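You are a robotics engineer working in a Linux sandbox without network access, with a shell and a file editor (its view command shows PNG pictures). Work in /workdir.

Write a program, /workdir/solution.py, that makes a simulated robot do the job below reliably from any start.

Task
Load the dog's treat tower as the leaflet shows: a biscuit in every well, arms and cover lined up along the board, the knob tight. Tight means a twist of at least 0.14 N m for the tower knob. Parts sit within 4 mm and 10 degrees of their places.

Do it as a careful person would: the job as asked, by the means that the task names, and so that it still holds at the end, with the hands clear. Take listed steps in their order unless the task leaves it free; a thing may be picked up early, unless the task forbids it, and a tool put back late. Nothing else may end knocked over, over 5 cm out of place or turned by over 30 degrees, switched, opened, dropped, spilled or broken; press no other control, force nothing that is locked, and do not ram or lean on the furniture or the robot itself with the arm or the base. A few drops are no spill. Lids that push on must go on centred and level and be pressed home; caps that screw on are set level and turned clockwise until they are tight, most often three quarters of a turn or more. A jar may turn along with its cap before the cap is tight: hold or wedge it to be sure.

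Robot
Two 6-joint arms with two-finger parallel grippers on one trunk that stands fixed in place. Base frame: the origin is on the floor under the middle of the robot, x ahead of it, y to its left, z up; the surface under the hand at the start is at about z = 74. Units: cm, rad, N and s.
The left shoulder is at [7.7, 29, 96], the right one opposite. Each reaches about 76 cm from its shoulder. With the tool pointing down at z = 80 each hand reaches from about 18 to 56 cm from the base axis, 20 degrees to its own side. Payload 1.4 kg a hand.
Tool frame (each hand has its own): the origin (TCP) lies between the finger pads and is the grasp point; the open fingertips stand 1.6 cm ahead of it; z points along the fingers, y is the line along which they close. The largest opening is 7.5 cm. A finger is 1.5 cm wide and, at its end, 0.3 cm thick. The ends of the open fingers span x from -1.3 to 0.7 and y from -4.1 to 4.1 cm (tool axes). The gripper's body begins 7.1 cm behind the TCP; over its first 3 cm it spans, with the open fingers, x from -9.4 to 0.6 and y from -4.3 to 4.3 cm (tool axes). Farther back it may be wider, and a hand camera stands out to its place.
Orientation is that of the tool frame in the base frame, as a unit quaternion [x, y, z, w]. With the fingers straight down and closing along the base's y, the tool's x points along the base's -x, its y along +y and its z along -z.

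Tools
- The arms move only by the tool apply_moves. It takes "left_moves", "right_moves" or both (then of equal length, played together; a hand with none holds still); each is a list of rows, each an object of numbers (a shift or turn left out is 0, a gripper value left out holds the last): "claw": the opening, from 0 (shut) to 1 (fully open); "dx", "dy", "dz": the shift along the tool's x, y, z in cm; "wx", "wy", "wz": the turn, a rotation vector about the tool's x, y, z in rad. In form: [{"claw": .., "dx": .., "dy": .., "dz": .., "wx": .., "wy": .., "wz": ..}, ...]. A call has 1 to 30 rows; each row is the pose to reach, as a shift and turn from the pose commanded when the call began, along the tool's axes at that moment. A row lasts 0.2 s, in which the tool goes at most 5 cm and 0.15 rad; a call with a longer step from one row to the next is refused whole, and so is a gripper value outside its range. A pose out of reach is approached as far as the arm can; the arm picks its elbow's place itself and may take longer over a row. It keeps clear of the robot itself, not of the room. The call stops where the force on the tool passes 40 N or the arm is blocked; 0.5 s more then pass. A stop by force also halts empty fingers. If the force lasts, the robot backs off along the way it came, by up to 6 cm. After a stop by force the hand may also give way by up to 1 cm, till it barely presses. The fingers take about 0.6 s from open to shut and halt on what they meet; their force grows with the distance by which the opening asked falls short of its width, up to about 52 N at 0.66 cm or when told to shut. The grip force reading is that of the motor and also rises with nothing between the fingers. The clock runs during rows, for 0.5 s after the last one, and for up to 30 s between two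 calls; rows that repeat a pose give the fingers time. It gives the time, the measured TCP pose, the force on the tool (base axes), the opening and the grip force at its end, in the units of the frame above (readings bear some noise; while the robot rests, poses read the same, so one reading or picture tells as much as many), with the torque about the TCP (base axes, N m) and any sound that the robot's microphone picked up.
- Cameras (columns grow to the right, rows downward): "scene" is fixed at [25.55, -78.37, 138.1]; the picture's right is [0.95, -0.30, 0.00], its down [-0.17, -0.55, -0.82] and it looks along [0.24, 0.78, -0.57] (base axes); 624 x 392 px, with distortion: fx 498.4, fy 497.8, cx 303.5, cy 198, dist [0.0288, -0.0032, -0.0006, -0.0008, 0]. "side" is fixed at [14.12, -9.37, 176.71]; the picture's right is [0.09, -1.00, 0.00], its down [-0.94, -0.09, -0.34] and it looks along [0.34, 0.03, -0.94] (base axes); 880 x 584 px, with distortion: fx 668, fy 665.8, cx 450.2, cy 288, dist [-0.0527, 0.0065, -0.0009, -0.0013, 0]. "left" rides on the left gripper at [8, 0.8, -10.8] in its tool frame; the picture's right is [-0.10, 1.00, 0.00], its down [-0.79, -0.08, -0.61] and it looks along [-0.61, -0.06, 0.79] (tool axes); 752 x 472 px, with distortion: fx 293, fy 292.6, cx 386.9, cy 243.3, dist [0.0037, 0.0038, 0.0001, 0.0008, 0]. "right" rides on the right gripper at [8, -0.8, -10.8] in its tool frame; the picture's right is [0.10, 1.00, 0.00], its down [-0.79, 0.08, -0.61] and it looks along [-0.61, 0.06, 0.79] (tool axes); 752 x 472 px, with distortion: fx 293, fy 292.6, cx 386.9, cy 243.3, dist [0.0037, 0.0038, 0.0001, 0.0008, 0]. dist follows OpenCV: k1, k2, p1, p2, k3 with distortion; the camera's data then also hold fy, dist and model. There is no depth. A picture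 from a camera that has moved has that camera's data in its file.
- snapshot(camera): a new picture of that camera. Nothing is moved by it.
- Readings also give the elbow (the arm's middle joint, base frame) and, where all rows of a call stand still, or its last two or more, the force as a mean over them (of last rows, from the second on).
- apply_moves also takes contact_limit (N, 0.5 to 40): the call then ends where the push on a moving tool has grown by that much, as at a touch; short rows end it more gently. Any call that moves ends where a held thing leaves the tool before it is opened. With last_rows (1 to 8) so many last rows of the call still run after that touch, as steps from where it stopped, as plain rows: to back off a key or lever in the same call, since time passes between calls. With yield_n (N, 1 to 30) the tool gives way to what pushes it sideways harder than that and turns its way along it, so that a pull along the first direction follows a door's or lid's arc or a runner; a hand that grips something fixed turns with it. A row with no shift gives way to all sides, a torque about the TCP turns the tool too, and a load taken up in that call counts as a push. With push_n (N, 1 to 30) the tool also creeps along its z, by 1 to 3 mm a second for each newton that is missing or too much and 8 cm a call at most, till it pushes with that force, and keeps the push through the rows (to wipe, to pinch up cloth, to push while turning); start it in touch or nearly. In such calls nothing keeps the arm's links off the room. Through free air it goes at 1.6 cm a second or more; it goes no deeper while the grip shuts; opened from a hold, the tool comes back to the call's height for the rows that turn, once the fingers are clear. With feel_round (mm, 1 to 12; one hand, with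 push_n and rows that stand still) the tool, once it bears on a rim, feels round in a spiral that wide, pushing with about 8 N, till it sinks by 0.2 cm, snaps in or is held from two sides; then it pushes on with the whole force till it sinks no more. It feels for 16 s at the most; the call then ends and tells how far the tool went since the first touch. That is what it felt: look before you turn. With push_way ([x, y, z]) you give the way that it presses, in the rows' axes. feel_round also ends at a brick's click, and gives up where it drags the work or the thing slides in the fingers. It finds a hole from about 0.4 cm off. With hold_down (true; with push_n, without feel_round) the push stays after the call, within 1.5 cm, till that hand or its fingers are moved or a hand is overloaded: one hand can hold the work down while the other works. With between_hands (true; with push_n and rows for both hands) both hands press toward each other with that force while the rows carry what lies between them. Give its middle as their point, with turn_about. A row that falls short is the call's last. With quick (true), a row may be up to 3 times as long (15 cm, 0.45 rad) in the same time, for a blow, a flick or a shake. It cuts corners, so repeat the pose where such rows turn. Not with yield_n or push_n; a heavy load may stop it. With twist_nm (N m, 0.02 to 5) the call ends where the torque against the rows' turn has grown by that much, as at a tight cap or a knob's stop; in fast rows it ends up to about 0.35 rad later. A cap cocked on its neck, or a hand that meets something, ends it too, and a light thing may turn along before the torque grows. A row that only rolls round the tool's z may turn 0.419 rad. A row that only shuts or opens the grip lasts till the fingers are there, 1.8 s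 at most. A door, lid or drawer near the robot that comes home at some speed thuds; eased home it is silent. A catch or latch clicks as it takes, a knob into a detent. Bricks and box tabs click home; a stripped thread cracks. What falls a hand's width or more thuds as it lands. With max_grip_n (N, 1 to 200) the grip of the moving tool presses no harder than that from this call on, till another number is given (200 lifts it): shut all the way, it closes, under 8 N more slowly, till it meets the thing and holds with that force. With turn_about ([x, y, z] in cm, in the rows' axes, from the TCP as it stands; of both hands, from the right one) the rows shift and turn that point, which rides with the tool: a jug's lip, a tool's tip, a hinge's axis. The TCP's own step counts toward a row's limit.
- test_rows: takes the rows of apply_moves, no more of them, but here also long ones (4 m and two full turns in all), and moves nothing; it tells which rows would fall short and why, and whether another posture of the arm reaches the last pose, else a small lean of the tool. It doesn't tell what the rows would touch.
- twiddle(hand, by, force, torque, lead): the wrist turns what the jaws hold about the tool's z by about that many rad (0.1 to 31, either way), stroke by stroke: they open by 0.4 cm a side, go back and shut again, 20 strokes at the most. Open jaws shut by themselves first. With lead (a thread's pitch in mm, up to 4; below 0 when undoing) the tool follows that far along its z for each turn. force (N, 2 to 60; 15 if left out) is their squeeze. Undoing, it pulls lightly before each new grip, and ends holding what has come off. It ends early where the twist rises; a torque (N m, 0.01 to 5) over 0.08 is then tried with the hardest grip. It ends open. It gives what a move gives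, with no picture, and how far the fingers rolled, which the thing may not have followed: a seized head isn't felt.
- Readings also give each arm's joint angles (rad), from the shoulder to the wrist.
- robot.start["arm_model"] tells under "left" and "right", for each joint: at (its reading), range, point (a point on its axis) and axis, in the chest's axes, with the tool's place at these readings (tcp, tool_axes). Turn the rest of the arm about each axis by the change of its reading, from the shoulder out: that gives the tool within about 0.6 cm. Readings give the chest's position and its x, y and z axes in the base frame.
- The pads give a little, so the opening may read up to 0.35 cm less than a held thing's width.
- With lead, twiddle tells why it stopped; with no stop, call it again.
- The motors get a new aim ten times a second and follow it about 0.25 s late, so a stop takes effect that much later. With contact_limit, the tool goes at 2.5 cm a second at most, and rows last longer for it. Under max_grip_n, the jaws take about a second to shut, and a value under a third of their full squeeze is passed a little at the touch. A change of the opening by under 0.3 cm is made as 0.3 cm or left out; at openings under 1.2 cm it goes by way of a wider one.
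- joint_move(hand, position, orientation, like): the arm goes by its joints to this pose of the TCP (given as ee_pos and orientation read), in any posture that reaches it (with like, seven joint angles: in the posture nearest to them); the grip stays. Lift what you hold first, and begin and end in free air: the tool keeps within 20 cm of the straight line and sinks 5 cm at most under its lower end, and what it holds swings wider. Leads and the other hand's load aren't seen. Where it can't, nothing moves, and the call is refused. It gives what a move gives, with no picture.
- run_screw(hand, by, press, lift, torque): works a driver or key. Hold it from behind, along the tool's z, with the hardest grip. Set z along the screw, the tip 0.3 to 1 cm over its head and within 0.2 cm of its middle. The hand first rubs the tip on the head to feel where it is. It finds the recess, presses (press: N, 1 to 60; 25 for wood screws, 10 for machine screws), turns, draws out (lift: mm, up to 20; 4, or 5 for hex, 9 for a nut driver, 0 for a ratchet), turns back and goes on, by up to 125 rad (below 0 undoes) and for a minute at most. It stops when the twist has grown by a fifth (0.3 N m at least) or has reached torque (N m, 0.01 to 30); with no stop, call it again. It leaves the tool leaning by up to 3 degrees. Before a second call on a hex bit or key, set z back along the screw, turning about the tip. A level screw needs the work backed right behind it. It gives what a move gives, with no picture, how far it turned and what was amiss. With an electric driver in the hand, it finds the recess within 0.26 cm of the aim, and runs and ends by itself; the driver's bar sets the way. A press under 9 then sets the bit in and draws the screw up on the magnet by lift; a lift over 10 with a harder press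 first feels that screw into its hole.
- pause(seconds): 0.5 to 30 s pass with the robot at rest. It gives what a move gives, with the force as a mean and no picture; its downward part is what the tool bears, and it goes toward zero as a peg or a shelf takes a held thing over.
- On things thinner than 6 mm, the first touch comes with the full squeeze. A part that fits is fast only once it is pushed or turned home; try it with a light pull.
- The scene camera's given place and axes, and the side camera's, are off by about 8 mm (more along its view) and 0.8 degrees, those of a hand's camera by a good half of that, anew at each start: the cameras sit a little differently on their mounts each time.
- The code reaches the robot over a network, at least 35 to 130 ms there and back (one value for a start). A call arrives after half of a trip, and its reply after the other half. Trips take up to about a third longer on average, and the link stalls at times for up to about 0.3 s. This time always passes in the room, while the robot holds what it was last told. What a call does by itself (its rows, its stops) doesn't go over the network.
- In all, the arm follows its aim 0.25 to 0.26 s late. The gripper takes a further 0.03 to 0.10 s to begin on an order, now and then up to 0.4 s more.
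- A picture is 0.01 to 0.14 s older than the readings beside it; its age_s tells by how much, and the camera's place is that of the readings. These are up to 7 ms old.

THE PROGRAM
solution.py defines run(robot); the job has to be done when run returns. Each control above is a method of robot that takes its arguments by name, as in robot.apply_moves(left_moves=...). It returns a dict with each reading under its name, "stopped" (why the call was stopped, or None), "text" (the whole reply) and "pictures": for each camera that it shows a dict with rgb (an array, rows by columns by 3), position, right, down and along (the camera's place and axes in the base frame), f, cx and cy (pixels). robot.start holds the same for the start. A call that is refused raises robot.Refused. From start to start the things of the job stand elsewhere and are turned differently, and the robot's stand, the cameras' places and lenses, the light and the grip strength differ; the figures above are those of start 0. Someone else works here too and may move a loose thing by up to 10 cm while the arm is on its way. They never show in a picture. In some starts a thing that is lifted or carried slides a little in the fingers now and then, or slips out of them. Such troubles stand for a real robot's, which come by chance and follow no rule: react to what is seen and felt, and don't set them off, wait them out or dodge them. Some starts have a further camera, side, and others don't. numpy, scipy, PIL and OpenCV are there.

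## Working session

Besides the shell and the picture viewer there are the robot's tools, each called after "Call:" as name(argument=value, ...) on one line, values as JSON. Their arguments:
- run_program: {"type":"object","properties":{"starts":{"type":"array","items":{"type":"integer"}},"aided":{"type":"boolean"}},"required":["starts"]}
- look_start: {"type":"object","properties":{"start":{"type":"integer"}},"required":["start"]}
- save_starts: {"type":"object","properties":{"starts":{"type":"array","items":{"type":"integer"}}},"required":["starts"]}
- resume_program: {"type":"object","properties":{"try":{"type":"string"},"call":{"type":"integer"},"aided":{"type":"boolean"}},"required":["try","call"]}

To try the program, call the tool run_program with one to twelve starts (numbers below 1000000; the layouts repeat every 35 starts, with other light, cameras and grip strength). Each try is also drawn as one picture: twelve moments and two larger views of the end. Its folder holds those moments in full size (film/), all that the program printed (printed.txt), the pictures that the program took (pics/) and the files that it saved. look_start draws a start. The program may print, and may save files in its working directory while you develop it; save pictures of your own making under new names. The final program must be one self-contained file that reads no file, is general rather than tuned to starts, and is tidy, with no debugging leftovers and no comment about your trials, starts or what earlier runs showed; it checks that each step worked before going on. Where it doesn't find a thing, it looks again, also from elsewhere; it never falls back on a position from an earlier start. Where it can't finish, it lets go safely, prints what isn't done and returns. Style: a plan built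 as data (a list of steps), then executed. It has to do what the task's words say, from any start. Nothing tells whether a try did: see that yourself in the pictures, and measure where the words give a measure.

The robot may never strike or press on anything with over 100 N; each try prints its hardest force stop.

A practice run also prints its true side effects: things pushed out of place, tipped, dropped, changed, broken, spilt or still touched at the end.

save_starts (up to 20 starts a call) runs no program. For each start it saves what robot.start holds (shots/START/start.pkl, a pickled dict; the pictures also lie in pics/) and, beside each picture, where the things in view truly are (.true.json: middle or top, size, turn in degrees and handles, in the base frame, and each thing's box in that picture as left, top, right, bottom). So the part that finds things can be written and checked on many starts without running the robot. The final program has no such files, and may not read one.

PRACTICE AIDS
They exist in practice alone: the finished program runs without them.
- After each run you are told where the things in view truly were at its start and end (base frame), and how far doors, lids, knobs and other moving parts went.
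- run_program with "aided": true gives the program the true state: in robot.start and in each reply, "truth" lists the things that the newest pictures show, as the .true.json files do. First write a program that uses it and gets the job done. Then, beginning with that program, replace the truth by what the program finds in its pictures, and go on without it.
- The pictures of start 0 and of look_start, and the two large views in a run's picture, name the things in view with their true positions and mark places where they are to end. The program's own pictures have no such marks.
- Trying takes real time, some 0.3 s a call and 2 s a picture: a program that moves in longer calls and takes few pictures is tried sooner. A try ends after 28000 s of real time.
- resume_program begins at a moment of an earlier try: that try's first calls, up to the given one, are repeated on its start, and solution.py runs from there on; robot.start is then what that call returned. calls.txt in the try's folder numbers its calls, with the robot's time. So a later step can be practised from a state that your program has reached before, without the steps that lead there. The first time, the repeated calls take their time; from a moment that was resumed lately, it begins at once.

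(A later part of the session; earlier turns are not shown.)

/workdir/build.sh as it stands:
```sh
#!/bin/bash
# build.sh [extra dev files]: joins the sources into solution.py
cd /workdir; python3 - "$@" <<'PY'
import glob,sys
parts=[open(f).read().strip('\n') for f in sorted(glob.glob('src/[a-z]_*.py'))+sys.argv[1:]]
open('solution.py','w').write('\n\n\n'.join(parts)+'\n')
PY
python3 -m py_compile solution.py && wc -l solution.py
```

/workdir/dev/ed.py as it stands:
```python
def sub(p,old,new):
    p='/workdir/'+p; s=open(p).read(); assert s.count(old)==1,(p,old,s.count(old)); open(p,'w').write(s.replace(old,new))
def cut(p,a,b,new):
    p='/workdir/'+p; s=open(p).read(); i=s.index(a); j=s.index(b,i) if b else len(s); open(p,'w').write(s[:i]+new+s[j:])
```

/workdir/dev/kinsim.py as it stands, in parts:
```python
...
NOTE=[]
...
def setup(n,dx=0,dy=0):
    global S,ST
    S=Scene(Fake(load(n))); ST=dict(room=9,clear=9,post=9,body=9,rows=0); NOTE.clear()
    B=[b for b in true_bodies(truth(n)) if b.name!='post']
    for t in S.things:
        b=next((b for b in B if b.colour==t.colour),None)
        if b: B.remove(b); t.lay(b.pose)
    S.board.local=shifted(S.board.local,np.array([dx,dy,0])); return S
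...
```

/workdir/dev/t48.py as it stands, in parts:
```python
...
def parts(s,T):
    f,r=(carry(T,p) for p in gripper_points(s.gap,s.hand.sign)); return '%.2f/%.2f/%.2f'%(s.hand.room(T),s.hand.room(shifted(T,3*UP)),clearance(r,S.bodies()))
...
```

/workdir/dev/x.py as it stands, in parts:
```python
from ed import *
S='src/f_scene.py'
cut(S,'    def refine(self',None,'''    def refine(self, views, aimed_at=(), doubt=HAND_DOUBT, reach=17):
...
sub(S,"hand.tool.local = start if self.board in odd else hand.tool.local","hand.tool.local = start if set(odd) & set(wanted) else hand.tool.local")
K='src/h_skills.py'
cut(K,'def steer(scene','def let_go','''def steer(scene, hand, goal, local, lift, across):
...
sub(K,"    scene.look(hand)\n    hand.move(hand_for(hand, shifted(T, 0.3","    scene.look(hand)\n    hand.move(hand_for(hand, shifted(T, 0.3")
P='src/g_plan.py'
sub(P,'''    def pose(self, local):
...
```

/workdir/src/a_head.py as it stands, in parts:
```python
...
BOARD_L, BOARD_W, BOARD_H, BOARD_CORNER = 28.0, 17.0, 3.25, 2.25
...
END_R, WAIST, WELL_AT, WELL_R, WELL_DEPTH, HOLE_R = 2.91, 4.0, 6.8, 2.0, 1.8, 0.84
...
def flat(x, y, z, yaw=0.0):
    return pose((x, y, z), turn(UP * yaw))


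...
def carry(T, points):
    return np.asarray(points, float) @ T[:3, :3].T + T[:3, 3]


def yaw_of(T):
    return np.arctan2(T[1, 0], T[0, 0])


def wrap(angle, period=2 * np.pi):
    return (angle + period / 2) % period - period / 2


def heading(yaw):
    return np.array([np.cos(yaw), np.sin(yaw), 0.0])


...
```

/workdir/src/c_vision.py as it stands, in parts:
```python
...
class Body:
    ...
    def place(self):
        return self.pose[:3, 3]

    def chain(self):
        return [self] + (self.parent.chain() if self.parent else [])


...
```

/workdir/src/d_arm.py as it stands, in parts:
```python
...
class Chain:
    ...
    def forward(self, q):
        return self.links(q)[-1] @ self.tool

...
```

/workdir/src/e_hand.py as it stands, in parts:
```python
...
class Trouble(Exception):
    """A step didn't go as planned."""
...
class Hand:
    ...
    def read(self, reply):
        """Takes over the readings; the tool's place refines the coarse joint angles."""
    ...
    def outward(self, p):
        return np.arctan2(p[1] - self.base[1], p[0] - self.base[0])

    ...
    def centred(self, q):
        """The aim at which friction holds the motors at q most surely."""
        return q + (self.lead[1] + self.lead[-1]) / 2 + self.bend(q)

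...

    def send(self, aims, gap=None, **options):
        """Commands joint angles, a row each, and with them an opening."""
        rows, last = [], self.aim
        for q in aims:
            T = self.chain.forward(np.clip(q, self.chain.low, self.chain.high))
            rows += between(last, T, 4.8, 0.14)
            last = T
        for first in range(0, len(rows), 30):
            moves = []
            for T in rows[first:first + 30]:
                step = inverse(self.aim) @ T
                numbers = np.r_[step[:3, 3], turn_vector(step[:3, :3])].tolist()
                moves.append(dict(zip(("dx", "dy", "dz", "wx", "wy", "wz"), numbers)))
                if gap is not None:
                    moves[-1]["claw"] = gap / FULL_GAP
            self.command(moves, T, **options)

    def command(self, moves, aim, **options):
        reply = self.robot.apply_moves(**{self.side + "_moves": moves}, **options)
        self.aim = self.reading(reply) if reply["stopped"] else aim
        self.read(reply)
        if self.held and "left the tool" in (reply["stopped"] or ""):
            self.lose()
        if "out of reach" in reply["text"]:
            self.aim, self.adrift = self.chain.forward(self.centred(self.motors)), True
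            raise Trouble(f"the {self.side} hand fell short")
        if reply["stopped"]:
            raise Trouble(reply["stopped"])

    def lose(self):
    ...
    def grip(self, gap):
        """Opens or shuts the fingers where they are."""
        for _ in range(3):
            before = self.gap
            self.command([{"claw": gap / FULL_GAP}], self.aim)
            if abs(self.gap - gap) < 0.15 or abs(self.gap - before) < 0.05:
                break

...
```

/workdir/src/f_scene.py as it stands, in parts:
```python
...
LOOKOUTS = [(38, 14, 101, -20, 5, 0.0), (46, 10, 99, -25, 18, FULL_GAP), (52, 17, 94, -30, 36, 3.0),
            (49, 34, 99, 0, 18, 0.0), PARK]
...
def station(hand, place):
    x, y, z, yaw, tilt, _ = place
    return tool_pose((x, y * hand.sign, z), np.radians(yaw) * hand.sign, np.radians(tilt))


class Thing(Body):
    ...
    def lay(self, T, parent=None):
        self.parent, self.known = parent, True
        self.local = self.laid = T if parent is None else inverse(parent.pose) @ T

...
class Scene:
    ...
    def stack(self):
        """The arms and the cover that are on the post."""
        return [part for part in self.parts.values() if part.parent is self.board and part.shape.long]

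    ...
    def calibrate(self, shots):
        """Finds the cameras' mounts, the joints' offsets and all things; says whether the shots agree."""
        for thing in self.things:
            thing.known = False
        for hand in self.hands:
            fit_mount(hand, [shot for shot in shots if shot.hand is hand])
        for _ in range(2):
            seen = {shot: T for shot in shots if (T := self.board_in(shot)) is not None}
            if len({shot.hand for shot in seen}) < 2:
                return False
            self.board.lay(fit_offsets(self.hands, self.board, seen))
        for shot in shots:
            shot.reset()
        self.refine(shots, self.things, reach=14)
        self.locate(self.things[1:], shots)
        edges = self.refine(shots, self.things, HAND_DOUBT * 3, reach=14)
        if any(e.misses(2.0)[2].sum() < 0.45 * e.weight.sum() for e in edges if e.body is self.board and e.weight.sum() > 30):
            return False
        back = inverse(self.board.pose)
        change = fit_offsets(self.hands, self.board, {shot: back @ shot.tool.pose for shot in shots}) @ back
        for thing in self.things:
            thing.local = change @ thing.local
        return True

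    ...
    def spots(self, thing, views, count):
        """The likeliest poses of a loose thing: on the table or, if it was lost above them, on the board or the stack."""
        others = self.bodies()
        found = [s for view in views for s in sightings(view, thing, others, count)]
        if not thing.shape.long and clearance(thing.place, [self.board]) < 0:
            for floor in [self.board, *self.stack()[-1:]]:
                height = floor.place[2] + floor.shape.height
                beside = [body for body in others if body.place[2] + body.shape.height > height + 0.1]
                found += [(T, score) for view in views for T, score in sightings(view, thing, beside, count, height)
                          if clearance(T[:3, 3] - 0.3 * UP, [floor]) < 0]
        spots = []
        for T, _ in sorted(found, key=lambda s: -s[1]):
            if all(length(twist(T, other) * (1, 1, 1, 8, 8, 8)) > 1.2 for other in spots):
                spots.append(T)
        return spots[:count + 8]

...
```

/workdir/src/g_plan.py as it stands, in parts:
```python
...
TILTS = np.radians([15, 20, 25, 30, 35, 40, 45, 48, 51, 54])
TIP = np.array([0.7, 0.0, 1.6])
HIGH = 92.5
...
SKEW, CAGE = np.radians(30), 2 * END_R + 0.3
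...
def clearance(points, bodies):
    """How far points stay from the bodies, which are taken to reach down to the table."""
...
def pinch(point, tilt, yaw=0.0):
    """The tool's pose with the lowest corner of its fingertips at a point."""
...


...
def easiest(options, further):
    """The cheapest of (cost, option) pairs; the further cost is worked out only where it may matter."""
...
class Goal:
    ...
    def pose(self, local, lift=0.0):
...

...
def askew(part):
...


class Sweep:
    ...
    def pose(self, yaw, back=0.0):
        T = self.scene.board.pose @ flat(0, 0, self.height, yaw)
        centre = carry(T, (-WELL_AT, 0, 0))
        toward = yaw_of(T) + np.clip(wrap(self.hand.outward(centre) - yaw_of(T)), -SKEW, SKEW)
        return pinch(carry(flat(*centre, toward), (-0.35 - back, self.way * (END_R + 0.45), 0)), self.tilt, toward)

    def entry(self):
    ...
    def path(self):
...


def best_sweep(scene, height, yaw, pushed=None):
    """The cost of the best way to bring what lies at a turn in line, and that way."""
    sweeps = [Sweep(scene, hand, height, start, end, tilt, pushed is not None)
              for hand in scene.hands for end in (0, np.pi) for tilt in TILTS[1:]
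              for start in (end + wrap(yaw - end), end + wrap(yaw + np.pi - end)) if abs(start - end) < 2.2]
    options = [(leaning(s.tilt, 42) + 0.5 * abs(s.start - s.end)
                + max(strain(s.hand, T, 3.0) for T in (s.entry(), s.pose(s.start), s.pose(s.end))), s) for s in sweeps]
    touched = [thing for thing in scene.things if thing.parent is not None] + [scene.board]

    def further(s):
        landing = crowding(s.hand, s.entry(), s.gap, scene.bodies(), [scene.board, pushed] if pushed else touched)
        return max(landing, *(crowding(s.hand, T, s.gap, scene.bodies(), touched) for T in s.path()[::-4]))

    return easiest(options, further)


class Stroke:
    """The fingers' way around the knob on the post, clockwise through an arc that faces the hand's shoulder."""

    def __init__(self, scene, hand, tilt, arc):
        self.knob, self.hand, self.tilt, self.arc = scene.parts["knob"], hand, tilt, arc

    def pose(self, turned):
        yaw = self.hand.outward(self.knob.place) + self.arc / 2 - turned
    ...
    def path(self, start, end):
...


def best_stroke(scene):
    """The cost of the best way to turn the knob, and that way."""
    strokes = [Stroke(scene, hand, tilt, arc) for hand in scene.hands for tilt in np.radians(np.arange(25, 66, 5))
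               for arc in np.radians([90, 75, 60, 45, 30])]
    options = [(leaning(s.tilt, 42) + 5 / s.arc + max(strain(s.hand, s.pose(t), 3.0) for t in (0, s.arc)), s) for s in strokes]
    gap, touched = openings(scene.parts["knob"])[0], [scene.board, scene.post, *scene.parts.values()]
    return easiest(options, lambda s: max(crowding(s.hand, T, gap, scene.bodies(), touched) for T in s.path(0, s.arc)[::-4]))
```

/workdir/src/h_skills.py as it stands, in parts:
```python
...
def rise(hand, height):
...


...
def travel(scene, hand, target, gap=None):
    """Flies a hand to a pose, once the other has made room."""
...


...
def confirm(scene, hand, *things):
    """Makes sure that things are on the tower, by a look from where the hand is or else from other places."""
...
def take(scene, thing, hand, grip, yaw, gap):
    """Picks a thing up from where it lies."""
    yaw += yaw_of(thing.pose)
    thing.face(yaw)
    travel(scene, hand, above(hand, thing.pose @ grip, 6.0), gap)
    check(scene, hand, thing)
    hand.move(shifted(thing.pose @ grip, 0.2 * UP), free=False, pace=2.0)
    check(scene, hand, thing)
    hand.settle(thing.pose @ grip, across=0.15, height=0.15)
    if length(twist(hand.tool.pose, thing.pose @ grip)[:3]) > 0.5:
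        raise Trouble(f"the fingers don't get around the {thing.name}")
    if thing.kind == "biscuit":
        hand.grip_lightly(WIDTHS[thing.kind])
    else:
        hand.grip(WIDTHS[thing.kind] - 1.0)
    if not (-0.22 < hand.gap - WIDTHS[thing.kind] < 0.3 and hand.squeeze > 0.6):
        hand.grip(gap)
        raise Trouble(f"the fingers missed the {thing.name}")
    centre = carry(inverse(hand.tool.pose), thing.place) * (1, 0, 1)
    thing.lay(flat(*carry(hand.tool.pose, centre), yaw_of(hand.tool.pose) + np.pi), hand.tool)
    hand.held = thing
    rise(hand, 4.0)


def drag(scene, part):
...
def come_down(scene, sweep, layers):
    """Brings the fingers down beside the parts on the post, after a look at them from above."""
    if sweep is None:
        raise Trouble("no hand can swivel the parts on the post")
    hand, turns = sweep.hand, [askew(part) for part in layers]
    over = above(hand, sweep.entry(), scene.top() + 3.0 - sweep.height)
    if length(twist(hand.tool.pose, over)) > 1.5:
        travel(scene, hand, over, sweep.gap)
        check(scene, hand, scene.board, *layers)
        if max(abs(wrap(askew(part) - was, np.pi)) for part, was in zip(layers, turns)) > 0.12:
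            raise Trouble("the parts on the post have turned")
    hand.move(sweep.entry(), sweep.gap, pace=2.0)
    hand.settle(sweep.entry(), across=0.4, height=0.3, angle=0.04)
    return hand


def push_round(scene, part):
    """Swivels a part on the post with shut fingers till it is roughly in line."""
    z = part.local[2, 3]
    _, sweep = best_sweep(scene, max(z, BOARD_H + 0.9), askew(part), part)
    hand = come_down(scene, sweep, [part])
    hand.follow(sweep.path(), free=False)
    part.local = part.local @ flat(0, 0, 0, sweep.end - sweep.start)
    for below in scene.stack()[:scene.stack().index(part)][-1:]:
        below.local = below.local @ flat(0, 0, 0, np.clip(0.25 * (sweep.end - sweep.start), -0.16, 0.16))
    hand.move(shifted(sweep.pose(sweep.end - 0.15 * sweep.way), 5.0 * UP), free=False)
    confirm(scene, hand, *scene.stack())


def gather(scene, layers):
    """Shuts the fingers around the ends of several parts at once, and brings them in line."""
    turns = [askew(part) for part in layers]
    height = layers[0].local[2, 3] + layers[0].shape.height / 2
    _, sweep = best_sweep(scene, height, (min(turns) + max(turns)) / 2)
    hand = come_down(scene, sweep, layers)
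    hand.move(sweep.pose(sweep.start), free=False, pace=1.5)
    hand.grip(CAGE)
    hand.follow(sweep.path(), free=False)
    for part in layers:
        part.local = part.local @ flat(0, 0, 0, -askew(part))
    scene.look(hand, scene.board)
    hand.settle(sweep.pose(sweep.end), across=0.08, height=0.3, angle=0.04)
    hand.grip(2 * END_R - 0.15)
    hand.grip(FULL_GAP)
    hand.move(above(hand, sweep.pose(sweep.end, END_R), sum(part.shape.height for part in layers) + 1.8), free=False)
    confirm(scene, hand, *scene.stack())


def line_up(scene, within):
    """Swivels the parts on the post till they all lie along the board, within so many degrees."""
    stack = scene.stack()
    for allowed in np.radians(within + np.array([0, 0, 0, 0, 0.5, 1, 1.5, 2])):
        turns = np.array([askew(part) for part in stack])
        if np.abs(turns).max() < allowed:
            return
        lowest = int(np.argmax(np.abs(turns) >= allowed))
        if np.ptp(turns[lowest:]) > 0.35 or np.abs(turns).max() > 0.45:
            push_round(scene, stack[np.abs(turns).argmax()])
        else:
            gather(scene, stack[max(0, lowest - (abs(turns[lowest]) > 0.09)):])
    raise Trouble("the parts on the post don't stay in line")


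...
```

```bash
cd /workdir/dev && cat > /tmp/e.py <<'E'
from ed import *
H='src/h_skills.py'; G='src/g_plan.py'; F='src/f_scene.py'
sub(G,'''        toward = yaw_of(T) + np.clip(wrap(self.hand.outward(centre) - yaw_of(T)), -SKEW, SKEW)
        return pinch(carry(flat(*centre, toward), (-0.35 - back, self.way * (END_R + 0.45), 0)), self.tilt, toward)
''','''        skew = wrap(self.hand.outward(centre) - yaw_of(T))
        around, toward = yaw_of(T) + (np.array([0, skew]) if skew * self.way < 0 else np.clip([skew, skew], -SKEW, SKEW))
        tips = carry(flat(*centre, around), (-back, self.way * (END_R + 0.45), 0))
        return pinch(tips - 0.35 * heading(toward), self.tilt, toward)
''')
sub(G,'''for tilt in TILTS[1:]
''','''for tilt in TOWER_TILTS
''')
sub(G,'''for tilt in np.radians(np.arange(25, 66, 5))
''','''for tilt in TOWER_TILTS
''')
sub(G,'''TIP = np.array''','''TOWER_TILTS = np.radians(np.arange(25, 66, 5))
TIP = np.array''')
sub(H,'''def gather(scene, layers):
    """Shuts the fingers around the ends of several parts at once, and brings them in line."""
    turns = [askew(part) for part in layers]
    height = layers[0].local[2, 3] + layers[0].shape.height / 2
    _, sweep = best_sweep(scene, height, (min(turns) + max(turns)) / 2)
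    hand''','''def gather(scene, sweep, layers):
    """Shuts the fingers around the ends of several parts at once, and brings them in line."""
    hand''')
sub(H,'''        if np.ptp(turns[lowest:]) > 0.35 or np.abs(turns).max() > 0.45:
            push_round(scene, stack[np.abs(turns).argmax()])
        else:
            gather(scene, stack[max(0, lowest - (abs(turns[lowest]) > 0.09)):])
''','''        layers = stack[max(0, lowest - (abs(turns[lowest]) > 0.09)):]
        if sweep := best_gather(scene, layers):
            gather(scene, sweep, layers)
        else:
            push_round(scene, stack[np.abs(turns).argmax()])
''')
sub(H,'''    if sweep is None:
        raise Trouble("no hand can swivel the parts on the post")
    hand, turns''','''    hand, turns''')
sub(H,'''    z = part.local[2, 3]
    _, sweep = best_sweep(scene, max(z, BOARD_H + 0.9), askew(part), part)
''','''    sweep = best_sweep(scene, max(part.local[2, 3], BOARD_H + 0.9), askew(part), part)
    if sweep is None:
        raise Trouble(f"no hand can swivel the {part.name}")
''')
sub(G,'''    """The cost of the best way to bring what lies at a turn in line, and that way."""''','''    """The best way, if there is any, to bring what lies at a turn in line."""''')
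sub(G,'''for T in s.path()[::-4]))

    return easiest(options, further)
''','''for T in s.path()[::-4]))

    return easiest(options, further)[1]


def best_gather(scene, layers):
    """The best way to bring several parts in line at once, if their ends fit between the fingers."""
    turns = np.array([askew(part) for part in layers])
    if np.ptp(turns) > 0.35 or np.abs(turns).max() > 0.45:
        return None
    return best_sweep(scene, layers[0].local[2, 3] + layers[0].shape.height / 2, (turns.min() + turns.max()) / 2)
''')
# the last look is taken from a distance
sub(H,'''    rise(hand, 4.0)
    confirm(scene, hand, *scene.parts.values())
''','''    travel(scene, hand, station(hand, LOOKOUTS[1]))
    confirm(scene, hand, *scene.parts.values())
''')
sub(H,'''        raise Trouble(f"the fingers don't get around the {thing.name}")''','''        thing.known = False
        raise Trouble(f"the fingers don't get around the {thing.name}")''')
sub(H,'''        hand.grip(gap)
        raise Trouble(f"the fingers missed the {thing.name}")''','''        thing.known = False
        hand.grip(gap)
        raise Trouble(f"the fingers missed the {thing.name}")''')
sub(F,'''if not thing.shape.long and clearance(thing.place, [self.board]) < 0:''','''if clearance(thing.place, [self.board]) < 0:''')
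E
python3 - <<'E'
import sys; sys.path.insert(0,'/workdir/dev'); exec(open('/tmp/e.py').read())
E
cat > t49.py <<'E'
# line-up feasibility with disturbed turns, on every layout
import kinsim; from kinsim import *
rng=np.random.default_rng(0)
for n in map(int,sys.argv[1:]):
    out=[]
    for k,turns in enumerate(([12,3],[-12,-3],[8,8,8],[-8,-8,-8],[4,4,4,4],[-4,-4,-4,-4],[0,0,0,10],[0,0,0,-10],[0,0,12,3],[25,0],[-25,0])):
        S=setup(n); z=BOARD_H
        for p,a in zip(S.parts.values(),turns): p.lay(S.board.pose@flat(0,0,z,np.radians(a)),S.board); z+=p.shape.height
        try: vis.line_up(S,1.5)
        except Trouble as e: NOTE.append('!!%s'%turns)
        if kinsim.ST['clear']<0.3 or kinsim.ST['post']<0.3: NOTE.append('C%.1f/%.1f'%(kinsim.ST['clear'],kinsim.ST['post']))
        out.append(''.join(x[1:].split('/')[0] if x[0]=='(' else x for x in NOTE))
    print(n,S.board.place[:2],*out,flush=True)
E
time (python3 t49.py $(seq 0 17) > /tmp/o1 2>&1 &  python3 t49.py $(seq 18 34) > /tmp/o2 2>&1; wait); cat /tmp/o1 /tmp/o2
```

```text
0 [62.  -0.9] g2L40 g2L40 g3L50 g3L45 g4R60 g4L55 g2L40 g2L45 g3L45 pL40 pR40
1 [57.   5.7] g2L40 g2L40 g3R45 g3L45 g4R55 g4L55 g2L40 g2L40 g3R45 pL40 pR40
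2 [ 59.6 -14.7] g2R40 g2R40 g3R45 g3L55 g4R55 g4L55 g2R40 g2R40 g3R40 pL40 pR40
3 [58.5 -4.3] g2R40 g2R40 g3R45 g3L55 g4R55 g4L55 g2R40 g2R40 g3R40 pL40 pR40
4 [55.4 -1.2] g2L40 g2L40 g3R45 g3L45 g4R55 g4L55 g2L40 g2L40 g3R40 pL40 pR40
5 [55.5 -7. ] g2L40 g2L40 g3R45 g3L45 g4R55 g4L55 g2L40 g2L40 g3R40 pL40 pR40
6 [61.2  8.8] g2L40 g2L45 g3R55 g3L45 g4R55 g4L55 g2L40 g2L45 g3L45 pL40 pR40
7 [63.4  0.8] g2L40 g2L45 g3L50 g3L45 g4R60 g4L55 g2L45 g2L45 g3L45 pL40 pR40
8 [63.6 -2.3] g2R50 g2R45 g3R50 g3R50 g4R55 g4L60 g2R50 g2R45 g3R50 pL40 pR40
9 [50.9 -4.9] g2L40 g2L40 g3R45 g3L45 g4R55 g4L55 g2L40 g2L40 g3R40 pL40 pR40
10 [60.   1.4] g2L40 g2R40 g3R45 g3L45 g4R55 g4L55 g2L40 g2L45 g3R45 pL40 pR40
11 [61.5  1.6] g2L45 g2R40 g3R45 g3L50 g4R55 g4L55 g2R45 g2R45 g3R45 pL40 pR40
12 [64.  -3.9] g2L50 g2R45 g3R55 g3R50 g4R55 g4L55 g2R50 g2R50 g3R50 pL40 pR40
13 [56.  -1.4] g2L40 g2L40 g3R45 g3L45 g4R55 g4L55 g2L40 g2L40 g3R40 pL40 pR40
14 [57.6 -6.9] g2R40 g2R40 g3R45 g3L50 g4R55 g4L55 g2R40 g2R40 g3R40 pL40 pR40
15 [59.5  3.5] g2L40 g2R40 g3R45 g3L50 g4R55 g4L55 g2R40 g2R40 g3R40 pL40 pR40
16 [ 61.8 -11.1] g2R50 g2R40 g3R50 g3L55 g4R55 g4L55 g2R50 g2R45 g3R50 pL40 pR40
17 [59.3  1.8] g2L40 g2L40 g3R50 g3L45 g4R55 g4L55 g2L40 g2L40 g3L45 pL40 pR40
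18 [61.9 -4.1] g2R45 g2R40 g3R45 g3L55 g4R55 g4L55 g2R45 g2R45 g3R45 pL40 pR40
19 [56.5 -1.2] g2L40 g2L40 g3R50 g3L45 g4R55 g4L55 g2L40 g2L40 g3L45 pL40 pR40
20 [58.4 -6.7] g2L40 g2L40 g3R45 g3L45 g4R55 g4L55 g2L40 g2R40 g3R45 pL40 pR40
21 [63.4 -7.8] g2L50 g2R50 g3L50 g3L55 g4R60 g4L55 g2L50 g2R50 g3L50 pL40 pR40
22 [57.2  5.8] g2L40 g2L40 g3R45 g3L45 g4R55 g4L55 g2L40 g2L40 g3R40 pL40 pR40
23 [ 67. -16.] g2R65 g2R55 g3R65 g3R55 g4R60 g4R60 g2R65 g2R55 g3R65 pR45 pR40
24 [61.9  5.7] g2L40 g2L45 g3R55 g3L45 g4R55 g4L55 g2L40 g2L45 g3L45 pL40 pR40
25 [58.6 -6.9] g2L40 g2R40 g3R45 g3L45 g4R55 g4L55 g2R40 g2R40 g3R40 pL40 pR40
26 [59.  -1.6] g2R40 g2R40 g3R45 g3R50 g4R55 g4L55 g2R40 g2R40 g3R40 pL40 pR40
27 [58.9 -8.9] g2L40 g2R40 g3R50 g3L45 g4R55 g4L55 g2L45 g2R40 g3L45 pL40 pR40
28 [60.7  1.3] g2L40 g2L40 g3R50 g3L45 g4R55 g4L55 g2L40 g2L45 g3L45 pL40 pR40
29 [51.2 -8.6] g2L40 g2L40 g3R45 g3L45 g4R55 g4L55 g2L40 g2L40 g3R40 pL40 pR40
30 [58.  -1.3] g2L40 g2L40 g3R50 g3L45 g4R55 g4L55 g2L40 g2L40 g3L45 pL40 pR40
31 [55.8  3.7] g2R40 g2R40 g3R45 g3R50 g4R55 g4L55 g2R40 g2R40 g3R40 pL40 pL40
32 [ 55.9 -16. ] g2R40 g2R40 g3R45 g3L50 g4R55 g4L55 g2R40 g2R40 g3R40 pL40 pR40
33 [59.5 -6.3] g2R40 g2R40 g3R45 g3L50 g4R55 g4L55 g2R40 g2R40 g3R40 pL40 pR40
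34 [62.1  5.7] g2L40 g2L40 g3L50 g3L45 g4R60 g4L55 g2L40 g2L40 g3L45 pL40 pR40
real	0m18.884s
user	0m36.090s
sys	0m0.298s
```

```bash
cd /workdir/dev && cat > /tmp/e.py <<'E'
from ed import *
E='src/e_hand.py'
sub(E,'''            self.command(moves, T, **options)

    def command(self, moves, aim, **options):
        reply = self.robot.apply_moves(**{self.side + "_moves": moves}, **options)
''','''            if not self.command(moves, T):
                raise Trouble(f"the {self.side} hand fell short")

    def command(self, moves, aim):
        """Plays rows that end at an aim; says whether that was within reach."""
        reply = self.robot.apply_moves(**{self.side + "_moves": moves})
''')
sub(E,'''    def send(self, aims, gap=None, **options):''','''    def send(self, aims, gap=None):''')
sub(E,'''        if "out of reach" in reply["text"]:
            self.aim, self.adrift = self.chain.forward(self.centred(self.motors)), True
            raise Trouble(f"the {self.side} hand fell short")
        if reply["stopped"]:
            raise Trouble(reply["stopped"])
''','''        if short := "out of reach" in reply["text"]:
            self.aim, self.adrift = self.chain.forward(self.centred(self.motors)), True
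        if reply["stopped"]:
            raise Trouble(reply["stopped"])
        return not short
''')
E
python3 - <<'E'
import sys; sys.path.insert(0,'/workdir/dev'); exec(open('/tmp/e.py').read())
E
grep -h -B3 -A3 SHORT ../runs/042_start4/log.txt | cut -c1-400; time (python3 kinsim.py $(seq 0 17) > /tmp/o1 2>&1 &  python3 kinsim.py $(seq 18 34) > /tmp/o2 2>&1; wait); cat /tmp/o1 /tmp/o2 | sed -E 's/ bi[LR][0-9]+//g' | cut -c1-190
```

```text
 415   784  look 90 l d[-0.1  0.1 -0.2  0.7  0.4  0. ] board 0.72/212 knob 0.90/30 est[ 0.2   0.14 16.6 ] true[ 0.31  0.19 16.6 ] yaw 49.9/31 tilt 0.9/0 0.2s
 421   792  look 91 l d[ 0.   0.  -0.  -0.   0.2  0. ] board 0.75/228 knob 0.91/30 est[ 0.01 -0.03 14.46] true[ 0.1  0.1 14.4] yaw 50.0/32 tilt 0.3/0 0.2s
 423   794  look 92 l d[ 0.   0.   0.2 -0.2 -0.3 -0. ] board 0.83/31 knob 0.87/30 est[-0.02 -0.09 13.9 ] true[ 0.  -0.  13.8] yaw 49.7/31 tilt 0.2/0 0.2s
 424   795 SHORT time: 795.1 left_ee_pos: [60.07, -2.26, 90.07] left_orientation: [0.283, 0.868, -0.144, 0.382] left_wrist_force: [0.5, -0.2, 0.7] left_mean force: [0.63, -0.07, 0.54] left_wrist_torque: [0.01, 0.01, 0.01] left_finger_gap: 5.11 left_grip_force: 0.0 left_joint angles: [0.511, 0.923, 0.0, 0.988, 0.396,
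 424   795 TROUBLE the left hand fell short
 424   795 STEP tighten
 429   809  look 93 r d[ 0.  -0.2 -0.3 -0.1  0.4  0. ] board 0.88/21 knob 0.69/43 est[-0.    0.   13.92] true[ 0.  -0.  13.8] yaw 49.2/31 tilt 0.0/0 0.2s
0 blR45 (pR40/60) yeL45 (pL40/-40) (g2L40/5) grR45 (pR40/60) (g3L50/-5) coL45 (pL40/-40) (g3L40/5) knR45 | room 0.05 clear 1.43 post 1.21 body 4.71 rows 1384.00 t12
1 blR45 (pR40/40) yeL35 (g2L40/-10) grR45 (pL40/40) (g3L50/-5) coL35 (g2L40/-10) knL45 | room 0.11 clear 1.43 post 1.20 body 2.07 rows 1222.00 t12
2 blR40 (pR40/30) yeL54 (pR40/-50) (g2R40/5) grR30 (pR40/50) (g3R50/-5) coR54 (g2R40/5) knR45 | room 0.02 clear 0.97 post 1.21 body 4.26 rows 1268.00 t10
3 blR40 (g1R40/20) yeR40 (g2R40/10) grR35 (pR40/40) (g3L50/-5) coL45 (pL40/-50) (g3R40/5) knL45 | room 0.04 clear 0.96 post 1.21 body 3.68 rows 1391.00 t12
4 blR45 (g1L40/10) yeL40 (g2L40/-10) grR35 (pL40/30) (g3L50/-4) coL35 (pL40/-40) (g3L40/5) knL45 | room 0.10 clear 1.43 post 1.20 body 2.36 rows 1345.00 t14
5 blR40 (g1R40/20) yeL25 DOWN yeR35 (g2L40/10) grR30 (pR40/30) (g3L50/-4) coL40 (pL40/-40) (g3L40/5) knL45 | room 0.11 clear 0.96 post 1.20 body 1.50 rows 1403.00 t20
6 blR51 (pR40/50) yeL40 (pL40/-40) (g2L40/5) DRAG grR51 (pL40/50) (g3L50/-5) coL35 (pL40/-60) (g3L45/5) knR51 | room 0.11 clear 1.55 post 1.20 body 3.06 rows 1389.00 t12
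7 blL48 (pL40/-40) yeL51 (pL40/-30) (g2L45/4) grR48 (pR40/60) (g3L50/-5) coL45 (pL40/-50) (g3L45/5) knL48 | room 0.07 clear 1.55 post 1.20 body 5.25 rows 1362.00 t11
8 blR45 (pR40/50) yeL48 (pL40/-60) (g2R45/5) grR45 (pR40/50) (g3R50/-5) coL48 (pL40/-60) (g3R45/5) knR48 | room 0.14 clear 1.39 post 1.20 body 3.67 rows 1401.00 t12
9 blR45 yeL35 (pL40/-30) (g2L40/4) grR30 coL35 (pL40/-30) (g3L40/4) knL45 | room 0.18 clear 1.41 post 1.20 body 4.46 rows 1270.00 t10
10 blR45 (pR40/40) yeL40 (pL40/-50) (g2L40/5) grR45 (pR40/40) (g3L50/-5) coL40 (pL40/-50) (g3R40/5) knL45 | room 0.03 clear 1.43 post 1.20 body 5.12 rows 1398.00 t11
11 blR45 (pR40/50) yeL45 (pL40/-50) (g2R40/5) grR45 (pR40/50) (g3L50/-5) coL45 (pL40/-50) (g3R45/5) knL45 | room 0.14 clear 1.43 post 1.20 body 4.50 rows 1432.00 t12
12 blR45 (pR40/60) yeL51 (pL40/-60) (g2R45/5) grR45 (pR40/60) (g3R50/-5) coL51 (pL40/-60) (g3R45/5) knR45 | room 0.06 clear 1.38 post 1.20 body 5.40 rows 1441.00 t11
13 blR45 (g1L40/20) yeL40 (g2L40/-10) grR35 (pL40/40) (g3R50/-5) coL35 (pL40/-40) (g3L40/5) knR45 | room 0.04 clear 1.38 post 1.20 body 4.11 rows 1441.00 t12
14 blR45 (g1R40/10) yeR35 (pR40/30) (g2R40/-4) grR35 (pR40/30) (g3L50/-4) coL45 (pL40/-50) (g3R40/5) knR45 | room 0.06 clear 1.43 post 1.20 body 4.71 rows 1343.00 t12
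15 blR45 (pR40/40) yeL40 (pL40/-50) (g2R40/5) grR45 (pL40/40) (g3L50/-5) coL40 (pL40/-50) (g3R40/5) knL45 | room 0.02 clear 1.43 post 1.21 body 2.49 rows 1427.00 t12
16 blR45 (pR40/30) yeL54 (pR40/-50) (g2R40/5) grR35 (pR40/60) (g3R50/-5) coL54 (pR40/-50) (g3R45/5) knR45 | room 0.07 clear 1.39 post 1.20 body 1.75 rows 1346.00 t11
17 blR45 (pR40/40) yeL40 (pL40/-30) (g2L40/4) grR40 (pR40/60) (g3L50/-5) coL40 (pL40/-30) (g3L40/4) knL45 | room 0.06 clear 1.43 post 1.20 body 1.77 rows 1433.00 t13
18 blR45 (pR40/40) yeL51 (pL40/-50) (g2R40/5) grR40 (pR40/60) (g3L50/-5) coL48 (pL40/-60) (g3R40/5) knR45 | room 0.03 clear 1.43 post 1.20 body 5.60 rows 1423.00 t12
19 blR45 (pR40/30) yeL40 (g2L40/-10) grR35 (pR40/50) (g3R50/-5) DRAG coL35 (pL40/-40) (g3L40/5) knL45 | room 0.08 clear 1.38 post 1.20 body 1.77 rows 1408.00 t16
20 blR45 (pR40/30) yeL45 (pL40/-40) (g2L40/5) grR35 (pR40/40) (g3R50/-5) coL45 (pL40/-40) (g3L40/5) knR45 | room 0.15 clear 1.38 post 1.20 body 4.18 rows 1408.00 t11
21 blR45 (pR40/50) yeL51 (pL40/-50) (g2R50/5) grR40 (pR40/70) (g3L50/-5) coL51 (pR40/-50) (g3R50/5) knR45 | room 0.03 clear 1.43 post 1.20 body 3.68 rows 1390.00 t13
22 blR45 (pR40/30) yeL35 (pL40/-30) (g2L40/4) grR45 (pL40/30) (g3L50/-4) coL35 (pL40/-30) (g3L40/4) knL45 | room 0.10 clear 1.43 post 1.20 body 3.63 rows 1321.00 t11
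23 blR45 (pR40/60) yeL25 DOWN yeR45 (pR40/60) (g2R60/-5) grR54 (pR40/40) (g3R60/-5) coL30 DOWN coR45 (pR40/60) (g3R65/-5) knR45 | room 0.04 clear 1.43 post 1.20 body 3.15 rows 1510.00 t70
24 blR48 (pR40/60) yeL40 (pL40/-50) (g2L45/5) grR48 (pL40/60) (g3L50/-5) coL40 (pL40/-50) (g3L45/5) knL45 | room 0.06 clear 1.54 post 1.20 body 3.04 rows 1407.00 t13
25 blR45 (g1R40/20) yeL45 (pL40/-50) (g2R40/5) grR35 (pR40/40) (g3L50/-5) coL45 (pL40/-50) (g3R40/5) knR45 | room 0.12 clear 1.42 post 1.20 body 5.65 rows 1450.00 t11
26 blR45 (g1R40/10) yeL40 (pL40/-70) (g2R40/5) grR40 (pL40/30) (g3R50/-4) coL40 (pL40/-70) (g3R40/5) knL45 | room 0.16 clear 1.41 post 1.20 body 1.75 rows 1501.00 t12
27 blR45 (pR40/30) yeL48 (pL40/-40) (g2R40/5) DRAG grR35 (pR40/50) (g3R50/-5) coL48 (pL40/-40) (g3R40/5) knR45 | room 0.07 clear 1.39 post 1.20 body 5.63 rows 1490.00 t12
28 blR45 (pR40/50) yeL40 (pL40/-50) (g2L40/5) grR45 (pR40/50) (g3L50/-5) coL40 (pL40/-50) (g3L40/5) knL45 | room 0.04 clear 1.43 post 1.20 body 5.56 rows 1369.00 t11
29 blR40 yeL40 (pL40/-30) (g2L40/4) grR30 coL35 (pL40/-50) (g3L40/5) knR45 | room 0.09 clear 0.95 post 1.20 body 5.16 rows 1289.00 t10
30 blR40 (pR40/40) yeL40 (pL40/-30) (g2L40/4) grR35 (pR40/70) (g3L50/-5) coL40 (pL40/-30) (g3L40/4) knL45 | room 0.08 clear 0.96 post 1.20 body 2.06 rows 1392.00 t12
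31 blR45 DRAG yeL40 (pL40/-40) (g2R40/5) grR40 (g2R40/5) coL35 (pL40/-50) (g3R40/5) knL45 | room 0.07 clear 1.41 post 1.20 body 3.86 rows 1384.00 t10
32 blR40 (g1R40/10) yeL51 (pL40/-50) (g2R40/5) grR30 (g2R40/10) coR40 (g2R40/5) knR45 | room 0.04 clear 0.97 post 1.21 body 5.17 rows 1182.00 t10
33 blR40 (pR40/30) yeL48 (pL40/-50) (g2R40/5) grR35 (pR40/50) (g3L50/-5) coL48 (pL40/-50) (g3R40/5) knR45 | room 0.12 clear 0.96 post 1.20 body 2.52 rows 1435.00 t10
34 blR48 (pR40/60) yeL45 (pL40/-30) (g2L40/4) grR48 (pR40/60) (g3L50/-5) coL40 (pL40/-50) (g3L40/5) knL45 | room 0.02 clear 1.55 post 1.20 body 5.24 rows 1382.00 t11
real	4m15.227s
user	7m53.592s
sys	0m0.153s
```

```bash
cd /workdir && ./build.sh dev/wrap.py && wc -l solution.py src/*.py && python -c "import ast;ast.parse(open('solution.py').read())" && cat dev/wrap.py
```

```text
1948 solution.py
  1948 solution.py
    83 src/a_head.py
   154 src/b_shapes.py
   278 src/c_vision.py
    77 src/d_arm.py
   238 src/e_hand.py
   279 src/f_scene.py
   232 src/g_plan.py
   442 src/h_skills.py
    45 src/z_main.py
  3776 total


# ================= development logging
import pickle as _pk, time as _tm, os as _os
np.set_printoptions(precision=2, suppress=True, linewidth=170)
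_F = open('log.txt', 'w'); _ST = dict(n=0, calls=0, t=0, truth=None, pic=None); _os.makedirs('looks', exist_ok=True)
def say(*a): print('%4d %5.0f' % (_ST['calls'], _ST['t']), *a, file=_F, flush=True)
class _Robot:
    def __init__(s, r): s.r, s.start, s.Refused = r, r.start, r.Refused
    def __getattr__(s, name):
        def call(**k):
            _ST['calls'] += 1
            o = getattr(s.r, name)(**k); _ST['t'] = o.get('time', _ST['t']); _ST['last'] = _ST.get('last', {}) | o
            if name == 'snapshot': _ST['truth'] = o.get('truth'); _ST['pic'] = o['pictures'][k['camera']]
            if _ST.get('verbose') and name != 'snapshot':
                h = 'left' if 'left_moves' in k else 'right'; say('   ', name[:5], len(k.get(h + '_moves', [])), 'gap', o[h + '_finger_gap'], 'grip', o[h + '_grip_force'], 'z', o[h + '_ee_pos'][2], 'F', o[h + '_wrist_force'])
            if o.get('stopped'): say('STOP', o['stopped'])
            if 'out of reach' in o.get('text', ''): i = o['text'].index('out of reach'); say('SHORT', name, len(k.get('left_moves') or k.get('right_moves') or []), o['text'][max(0, i - 200):i + 200].replace('\n', ' '))
            for key in o:
                if 'sound' in key or 'heard' in key: say('SOUND', key, o[key])
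            return o
        return call
_KEY = {'board': 'treat', 'blue arm': 'blue', 'yellow arm': 'yellow', 'green arm': 'green', 'cover': 'white', 'knob': 'tower', 'biscuit': 'dog'}
def _true(t):
    c = [x for x in _ST['truth'] or [] if x['name'].startswith(_KEY[t.name])]
    return min(c, key=lambda x: length(np.array(x['centre']) - carry(t.pose, (0, 0, t.shape.height / 2)))) if c else None
def _tp(x): return flat(*x['centre'][:2], x['foot_top_z'][0], np.radians(x['yaw']))
def _state(S):
    return dict(laid=[t.laid for t in S.things], things=[(t.known, t.local, None if t.parent is None else S.things.index(t.parent) if t.parent in S.things else [h.tool for h in S.hands].index(t.parent) - 2) for t in S.things],
                hands=[{k: getattr(h, k) for k in ('offset', 'shift', 'fix', 'links', 'motors', 'gap', 'home', 'aim', 'lead', 'adrift')} | dict(mount=h.camera.local) for h in S.hands])
_look = Scene.look
def look(S, hand, *wanted):
    st = _state(S); before = hand.tool.pose; t0 = _tm.process_time(); held = hand.held; was = held and held.local
    try: _look(S, hand, *wanted)
    finally:
        _ST['n'] += 1; p = dict(_ST['pic']); p['rgb'] = cv2.imencode('.jpg', p['rgb'], [1, 97])[1]
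        _pk.dump((st, hand.side, [S.things.index(w) for w in wanted], p, _ST['truth']), open('looks/%03d.pkl' % _ST['n'], 'wb'))
        out = []; b = _true(S.board)
        for w in dict.fromkeys(wanted):
            x = _true(w); s = '%s %.2f/%d' % (w.name[:5], w.support, w.seen)
            if x and b and w.parent is not None:
                B = _tp(b); B = B @ flat(0, 0, 0, np.pi * (abs(wrap(yaw_of(B) - yaw_of(S.board.pose))) > 1.5))
                e = inverse(S.board.pose) @ w.pose; c = carry(inverse(B), x['centre']); ec = carry(e, (0, 0, w.shape.height / 2))
                if w.shape.long and not w.held: s += ' yaw %.1f/%.0f' % (np.degrees(wrap(yaw_of(e), np.pi)), np.degrees(wrap(np.radians(x['yaw']) - yaw_of(B), np.pi)))
                else: s += ' est%s true%s yaw %.1f/%.0f tilt %.1f/%s' % (ec, c, np.degrees(wrap(yaw_of(e), np.pi)), np.degrees(wrap(np.radians(x['yaw']) - yaw_of(B), np.pi)), np.degrees(np.arccos(min(1, e[2, 2]))), x['tilt'])
            out.append(s)
        if held and held.held and length(twist(was, held.local) * [1, 1, 1, 5, 5, 5]) > 0.4: out.append('SLID %s' % ((inverse(was) @ held.local)[:3, 3].round(2),) + ' %.1f' % np.degrees(length(twist(was, held.local)[3:])))
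        say(' look', _ST['n'], hand.side[0], 'd%s' % (twist(before, hand.tool.pose) * [1, 1, 1, 57, 57, 57]).round(1), *out, '%.1fs' % (_tm.process_time() - t0))
Scene.look = look
_calibrate = Scene.calibrate
def calibrate(S, shots):
    _pk.dump([(s.hand.side, s.links, s.gap, dict(s.picture, rgb=cv2.imencode('.jpg', s.picture['rgb'], [1, 97])[1])) for s in shots], open('survey_%04d.pkl' % _ST['calls'], 'wb'))
    return _calibrate(S, shots)
Scene.calibrate = calibrate
_locate = Scene.locate
def locate(S, things, views, **k):
    many = len(views) > 1 and len(things) < 11; st = _state(S)
    if many: _pk.dump((st, [(s.hand.side, s.links, s.gap, dict(s.picture, rgb=cv2.imencode('.jpg', s.picture['rgb'], [1, 97])[1])) for s in views]), open('tour_%04d.pkl' % _ST['calls'], 'wb'))
    _locate(S, things, views, **k)
    for t, (known, local, _) in zip(S.things, st['things']):
        if t in things and len(things) < 11 and (many or not t.known or length(t.place - local[:3, 3]) > 1): say(' locate', t.name, len(views), 'from', local[:3, 3], 'to', t.known and t.place, t.parent and t.parent.name, '%.2f' % t.support)
Scene.locate = locate
def _restore(S, st):
    for h, d in zip(S.hands, st['hands']):
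        for k, v in d.items(): setattr(h, k, v)
        h.camera.local = d['mount']; h.tool.local = twisted(h.modelled(), h.fix); h.held = None
    for t, (known, local, parent) in zip(S.things, st['things']):
        t.known, t.local = known, local
        t.parent = None if parent is None else S.things[parent] if parent >= 0 else S.hands[parent + 2].tool
        if parent is not None and parent < 0: S.hands[parent + 2].held = t
    for t, l in zip(S.things, st.get('laid') or [t.local for t in S.things]): t.laid = l
_attempt = attempt
def attempt(scene, title, step, *d):
    say('STEP', step.__name__, *d); _ST['S'] = scene
    r = _attempt(scene, title, step, *d)
    if step is survey: say(' offsets', *[np.degrees(h.offset).round(1) for h in scene.hands], 'known', sum(t.known for t in scene.things))
    _pk.dump((_state(scene), _ST['calls']), open('state_%04d.pkl' % _ST['calls'], 'wb'))
    return r
_take = take
def take(scene, thing, hand, grip, *a):
    say(' take', thing.name, hand.side, 'tilt %.0f' % np.degrees(np.arccos(-grip[2, 2])), thing.place)
    try: _take(scene, thing, hand, grip, *a)
    finally: say('  gap', hand.gap, _ST['last'].get(hand.side + '_grip_force'))
_slide = slide_down
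def slide_down(scene, hand, goal, local):
    c = _ST['calls']; _slide(scene, hand, goal, local); say(' slid in', _ST['calls'] - c, 'calls', twist(hand.held.pose, goal.pose(local)) * [1, 1, 1, 57, 57, 57], _ST['last'][hand.side + '_wrist_force'])
_sits = sits
def sits(scene, hand, goal, local, depth):
    r = _sits(scene, hand, goal, local, depth); say('  SITS' if r else '  SITS NOT', hand.held.name, depth, (inverse(goal.pose(local)) @ hand.held.pose)[:3, 3], _ST['last'][hand.side + '_wrist_force']); return r
_come = come_down
def come_down(scene, w, layers):
    if w: say(' sweep', 'push' if w.way else 'gather %d' % len(layers), w.hand.side, np.degrees([w.start, w.end, w.tilt]).round())
    return _come(scene, w, layers)
_drag = drag
def drag(scene, part): say(' drag', part.name); _drag(scene, part)
_setd = set_down
def set_down(*a): say(' set_down'); _setd(*a)
_turn = turn_knob
def turn_knob(scene, stroke):
    M = []; h = stroke.hand
    def follow(*a, **k): Hand.follow(h, *a, **k); M.append(h.torque[2])
    h.follow = follow
    try: return _turn(scene, stroke)
    finally:
        del h.follow
        if M: say(' stroke', h.side[0], np.degrees([stroke.tilt, stroke.arc]).round(), 'left %.2f' % (stroke.knob.local[2, 3] - scene.top()), 'M %.2f %.2f' % (min(M), np.median(M)), M[-10:] if max(M) > 0.2 else max(M))
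_init = Trouble.__init__
def _tinit(s, *a): say('TROUBLE', *a); _init(s, *a)
Trouble.__init__ = _tinit
_run = run
def run(robot):
    _ST['quiet'] = 1
    _pk.dump({k: v if k != 'pictures' else {c: dict(p, rgb=None) for c, p in v.items()} for k, v in robot.start.items() if k not in ('truth', 'text')}, open('start.pkl', 'wb'))
    _run(_Robot(robot)); say('END cpu %.0f' % _tm.process_time())
```

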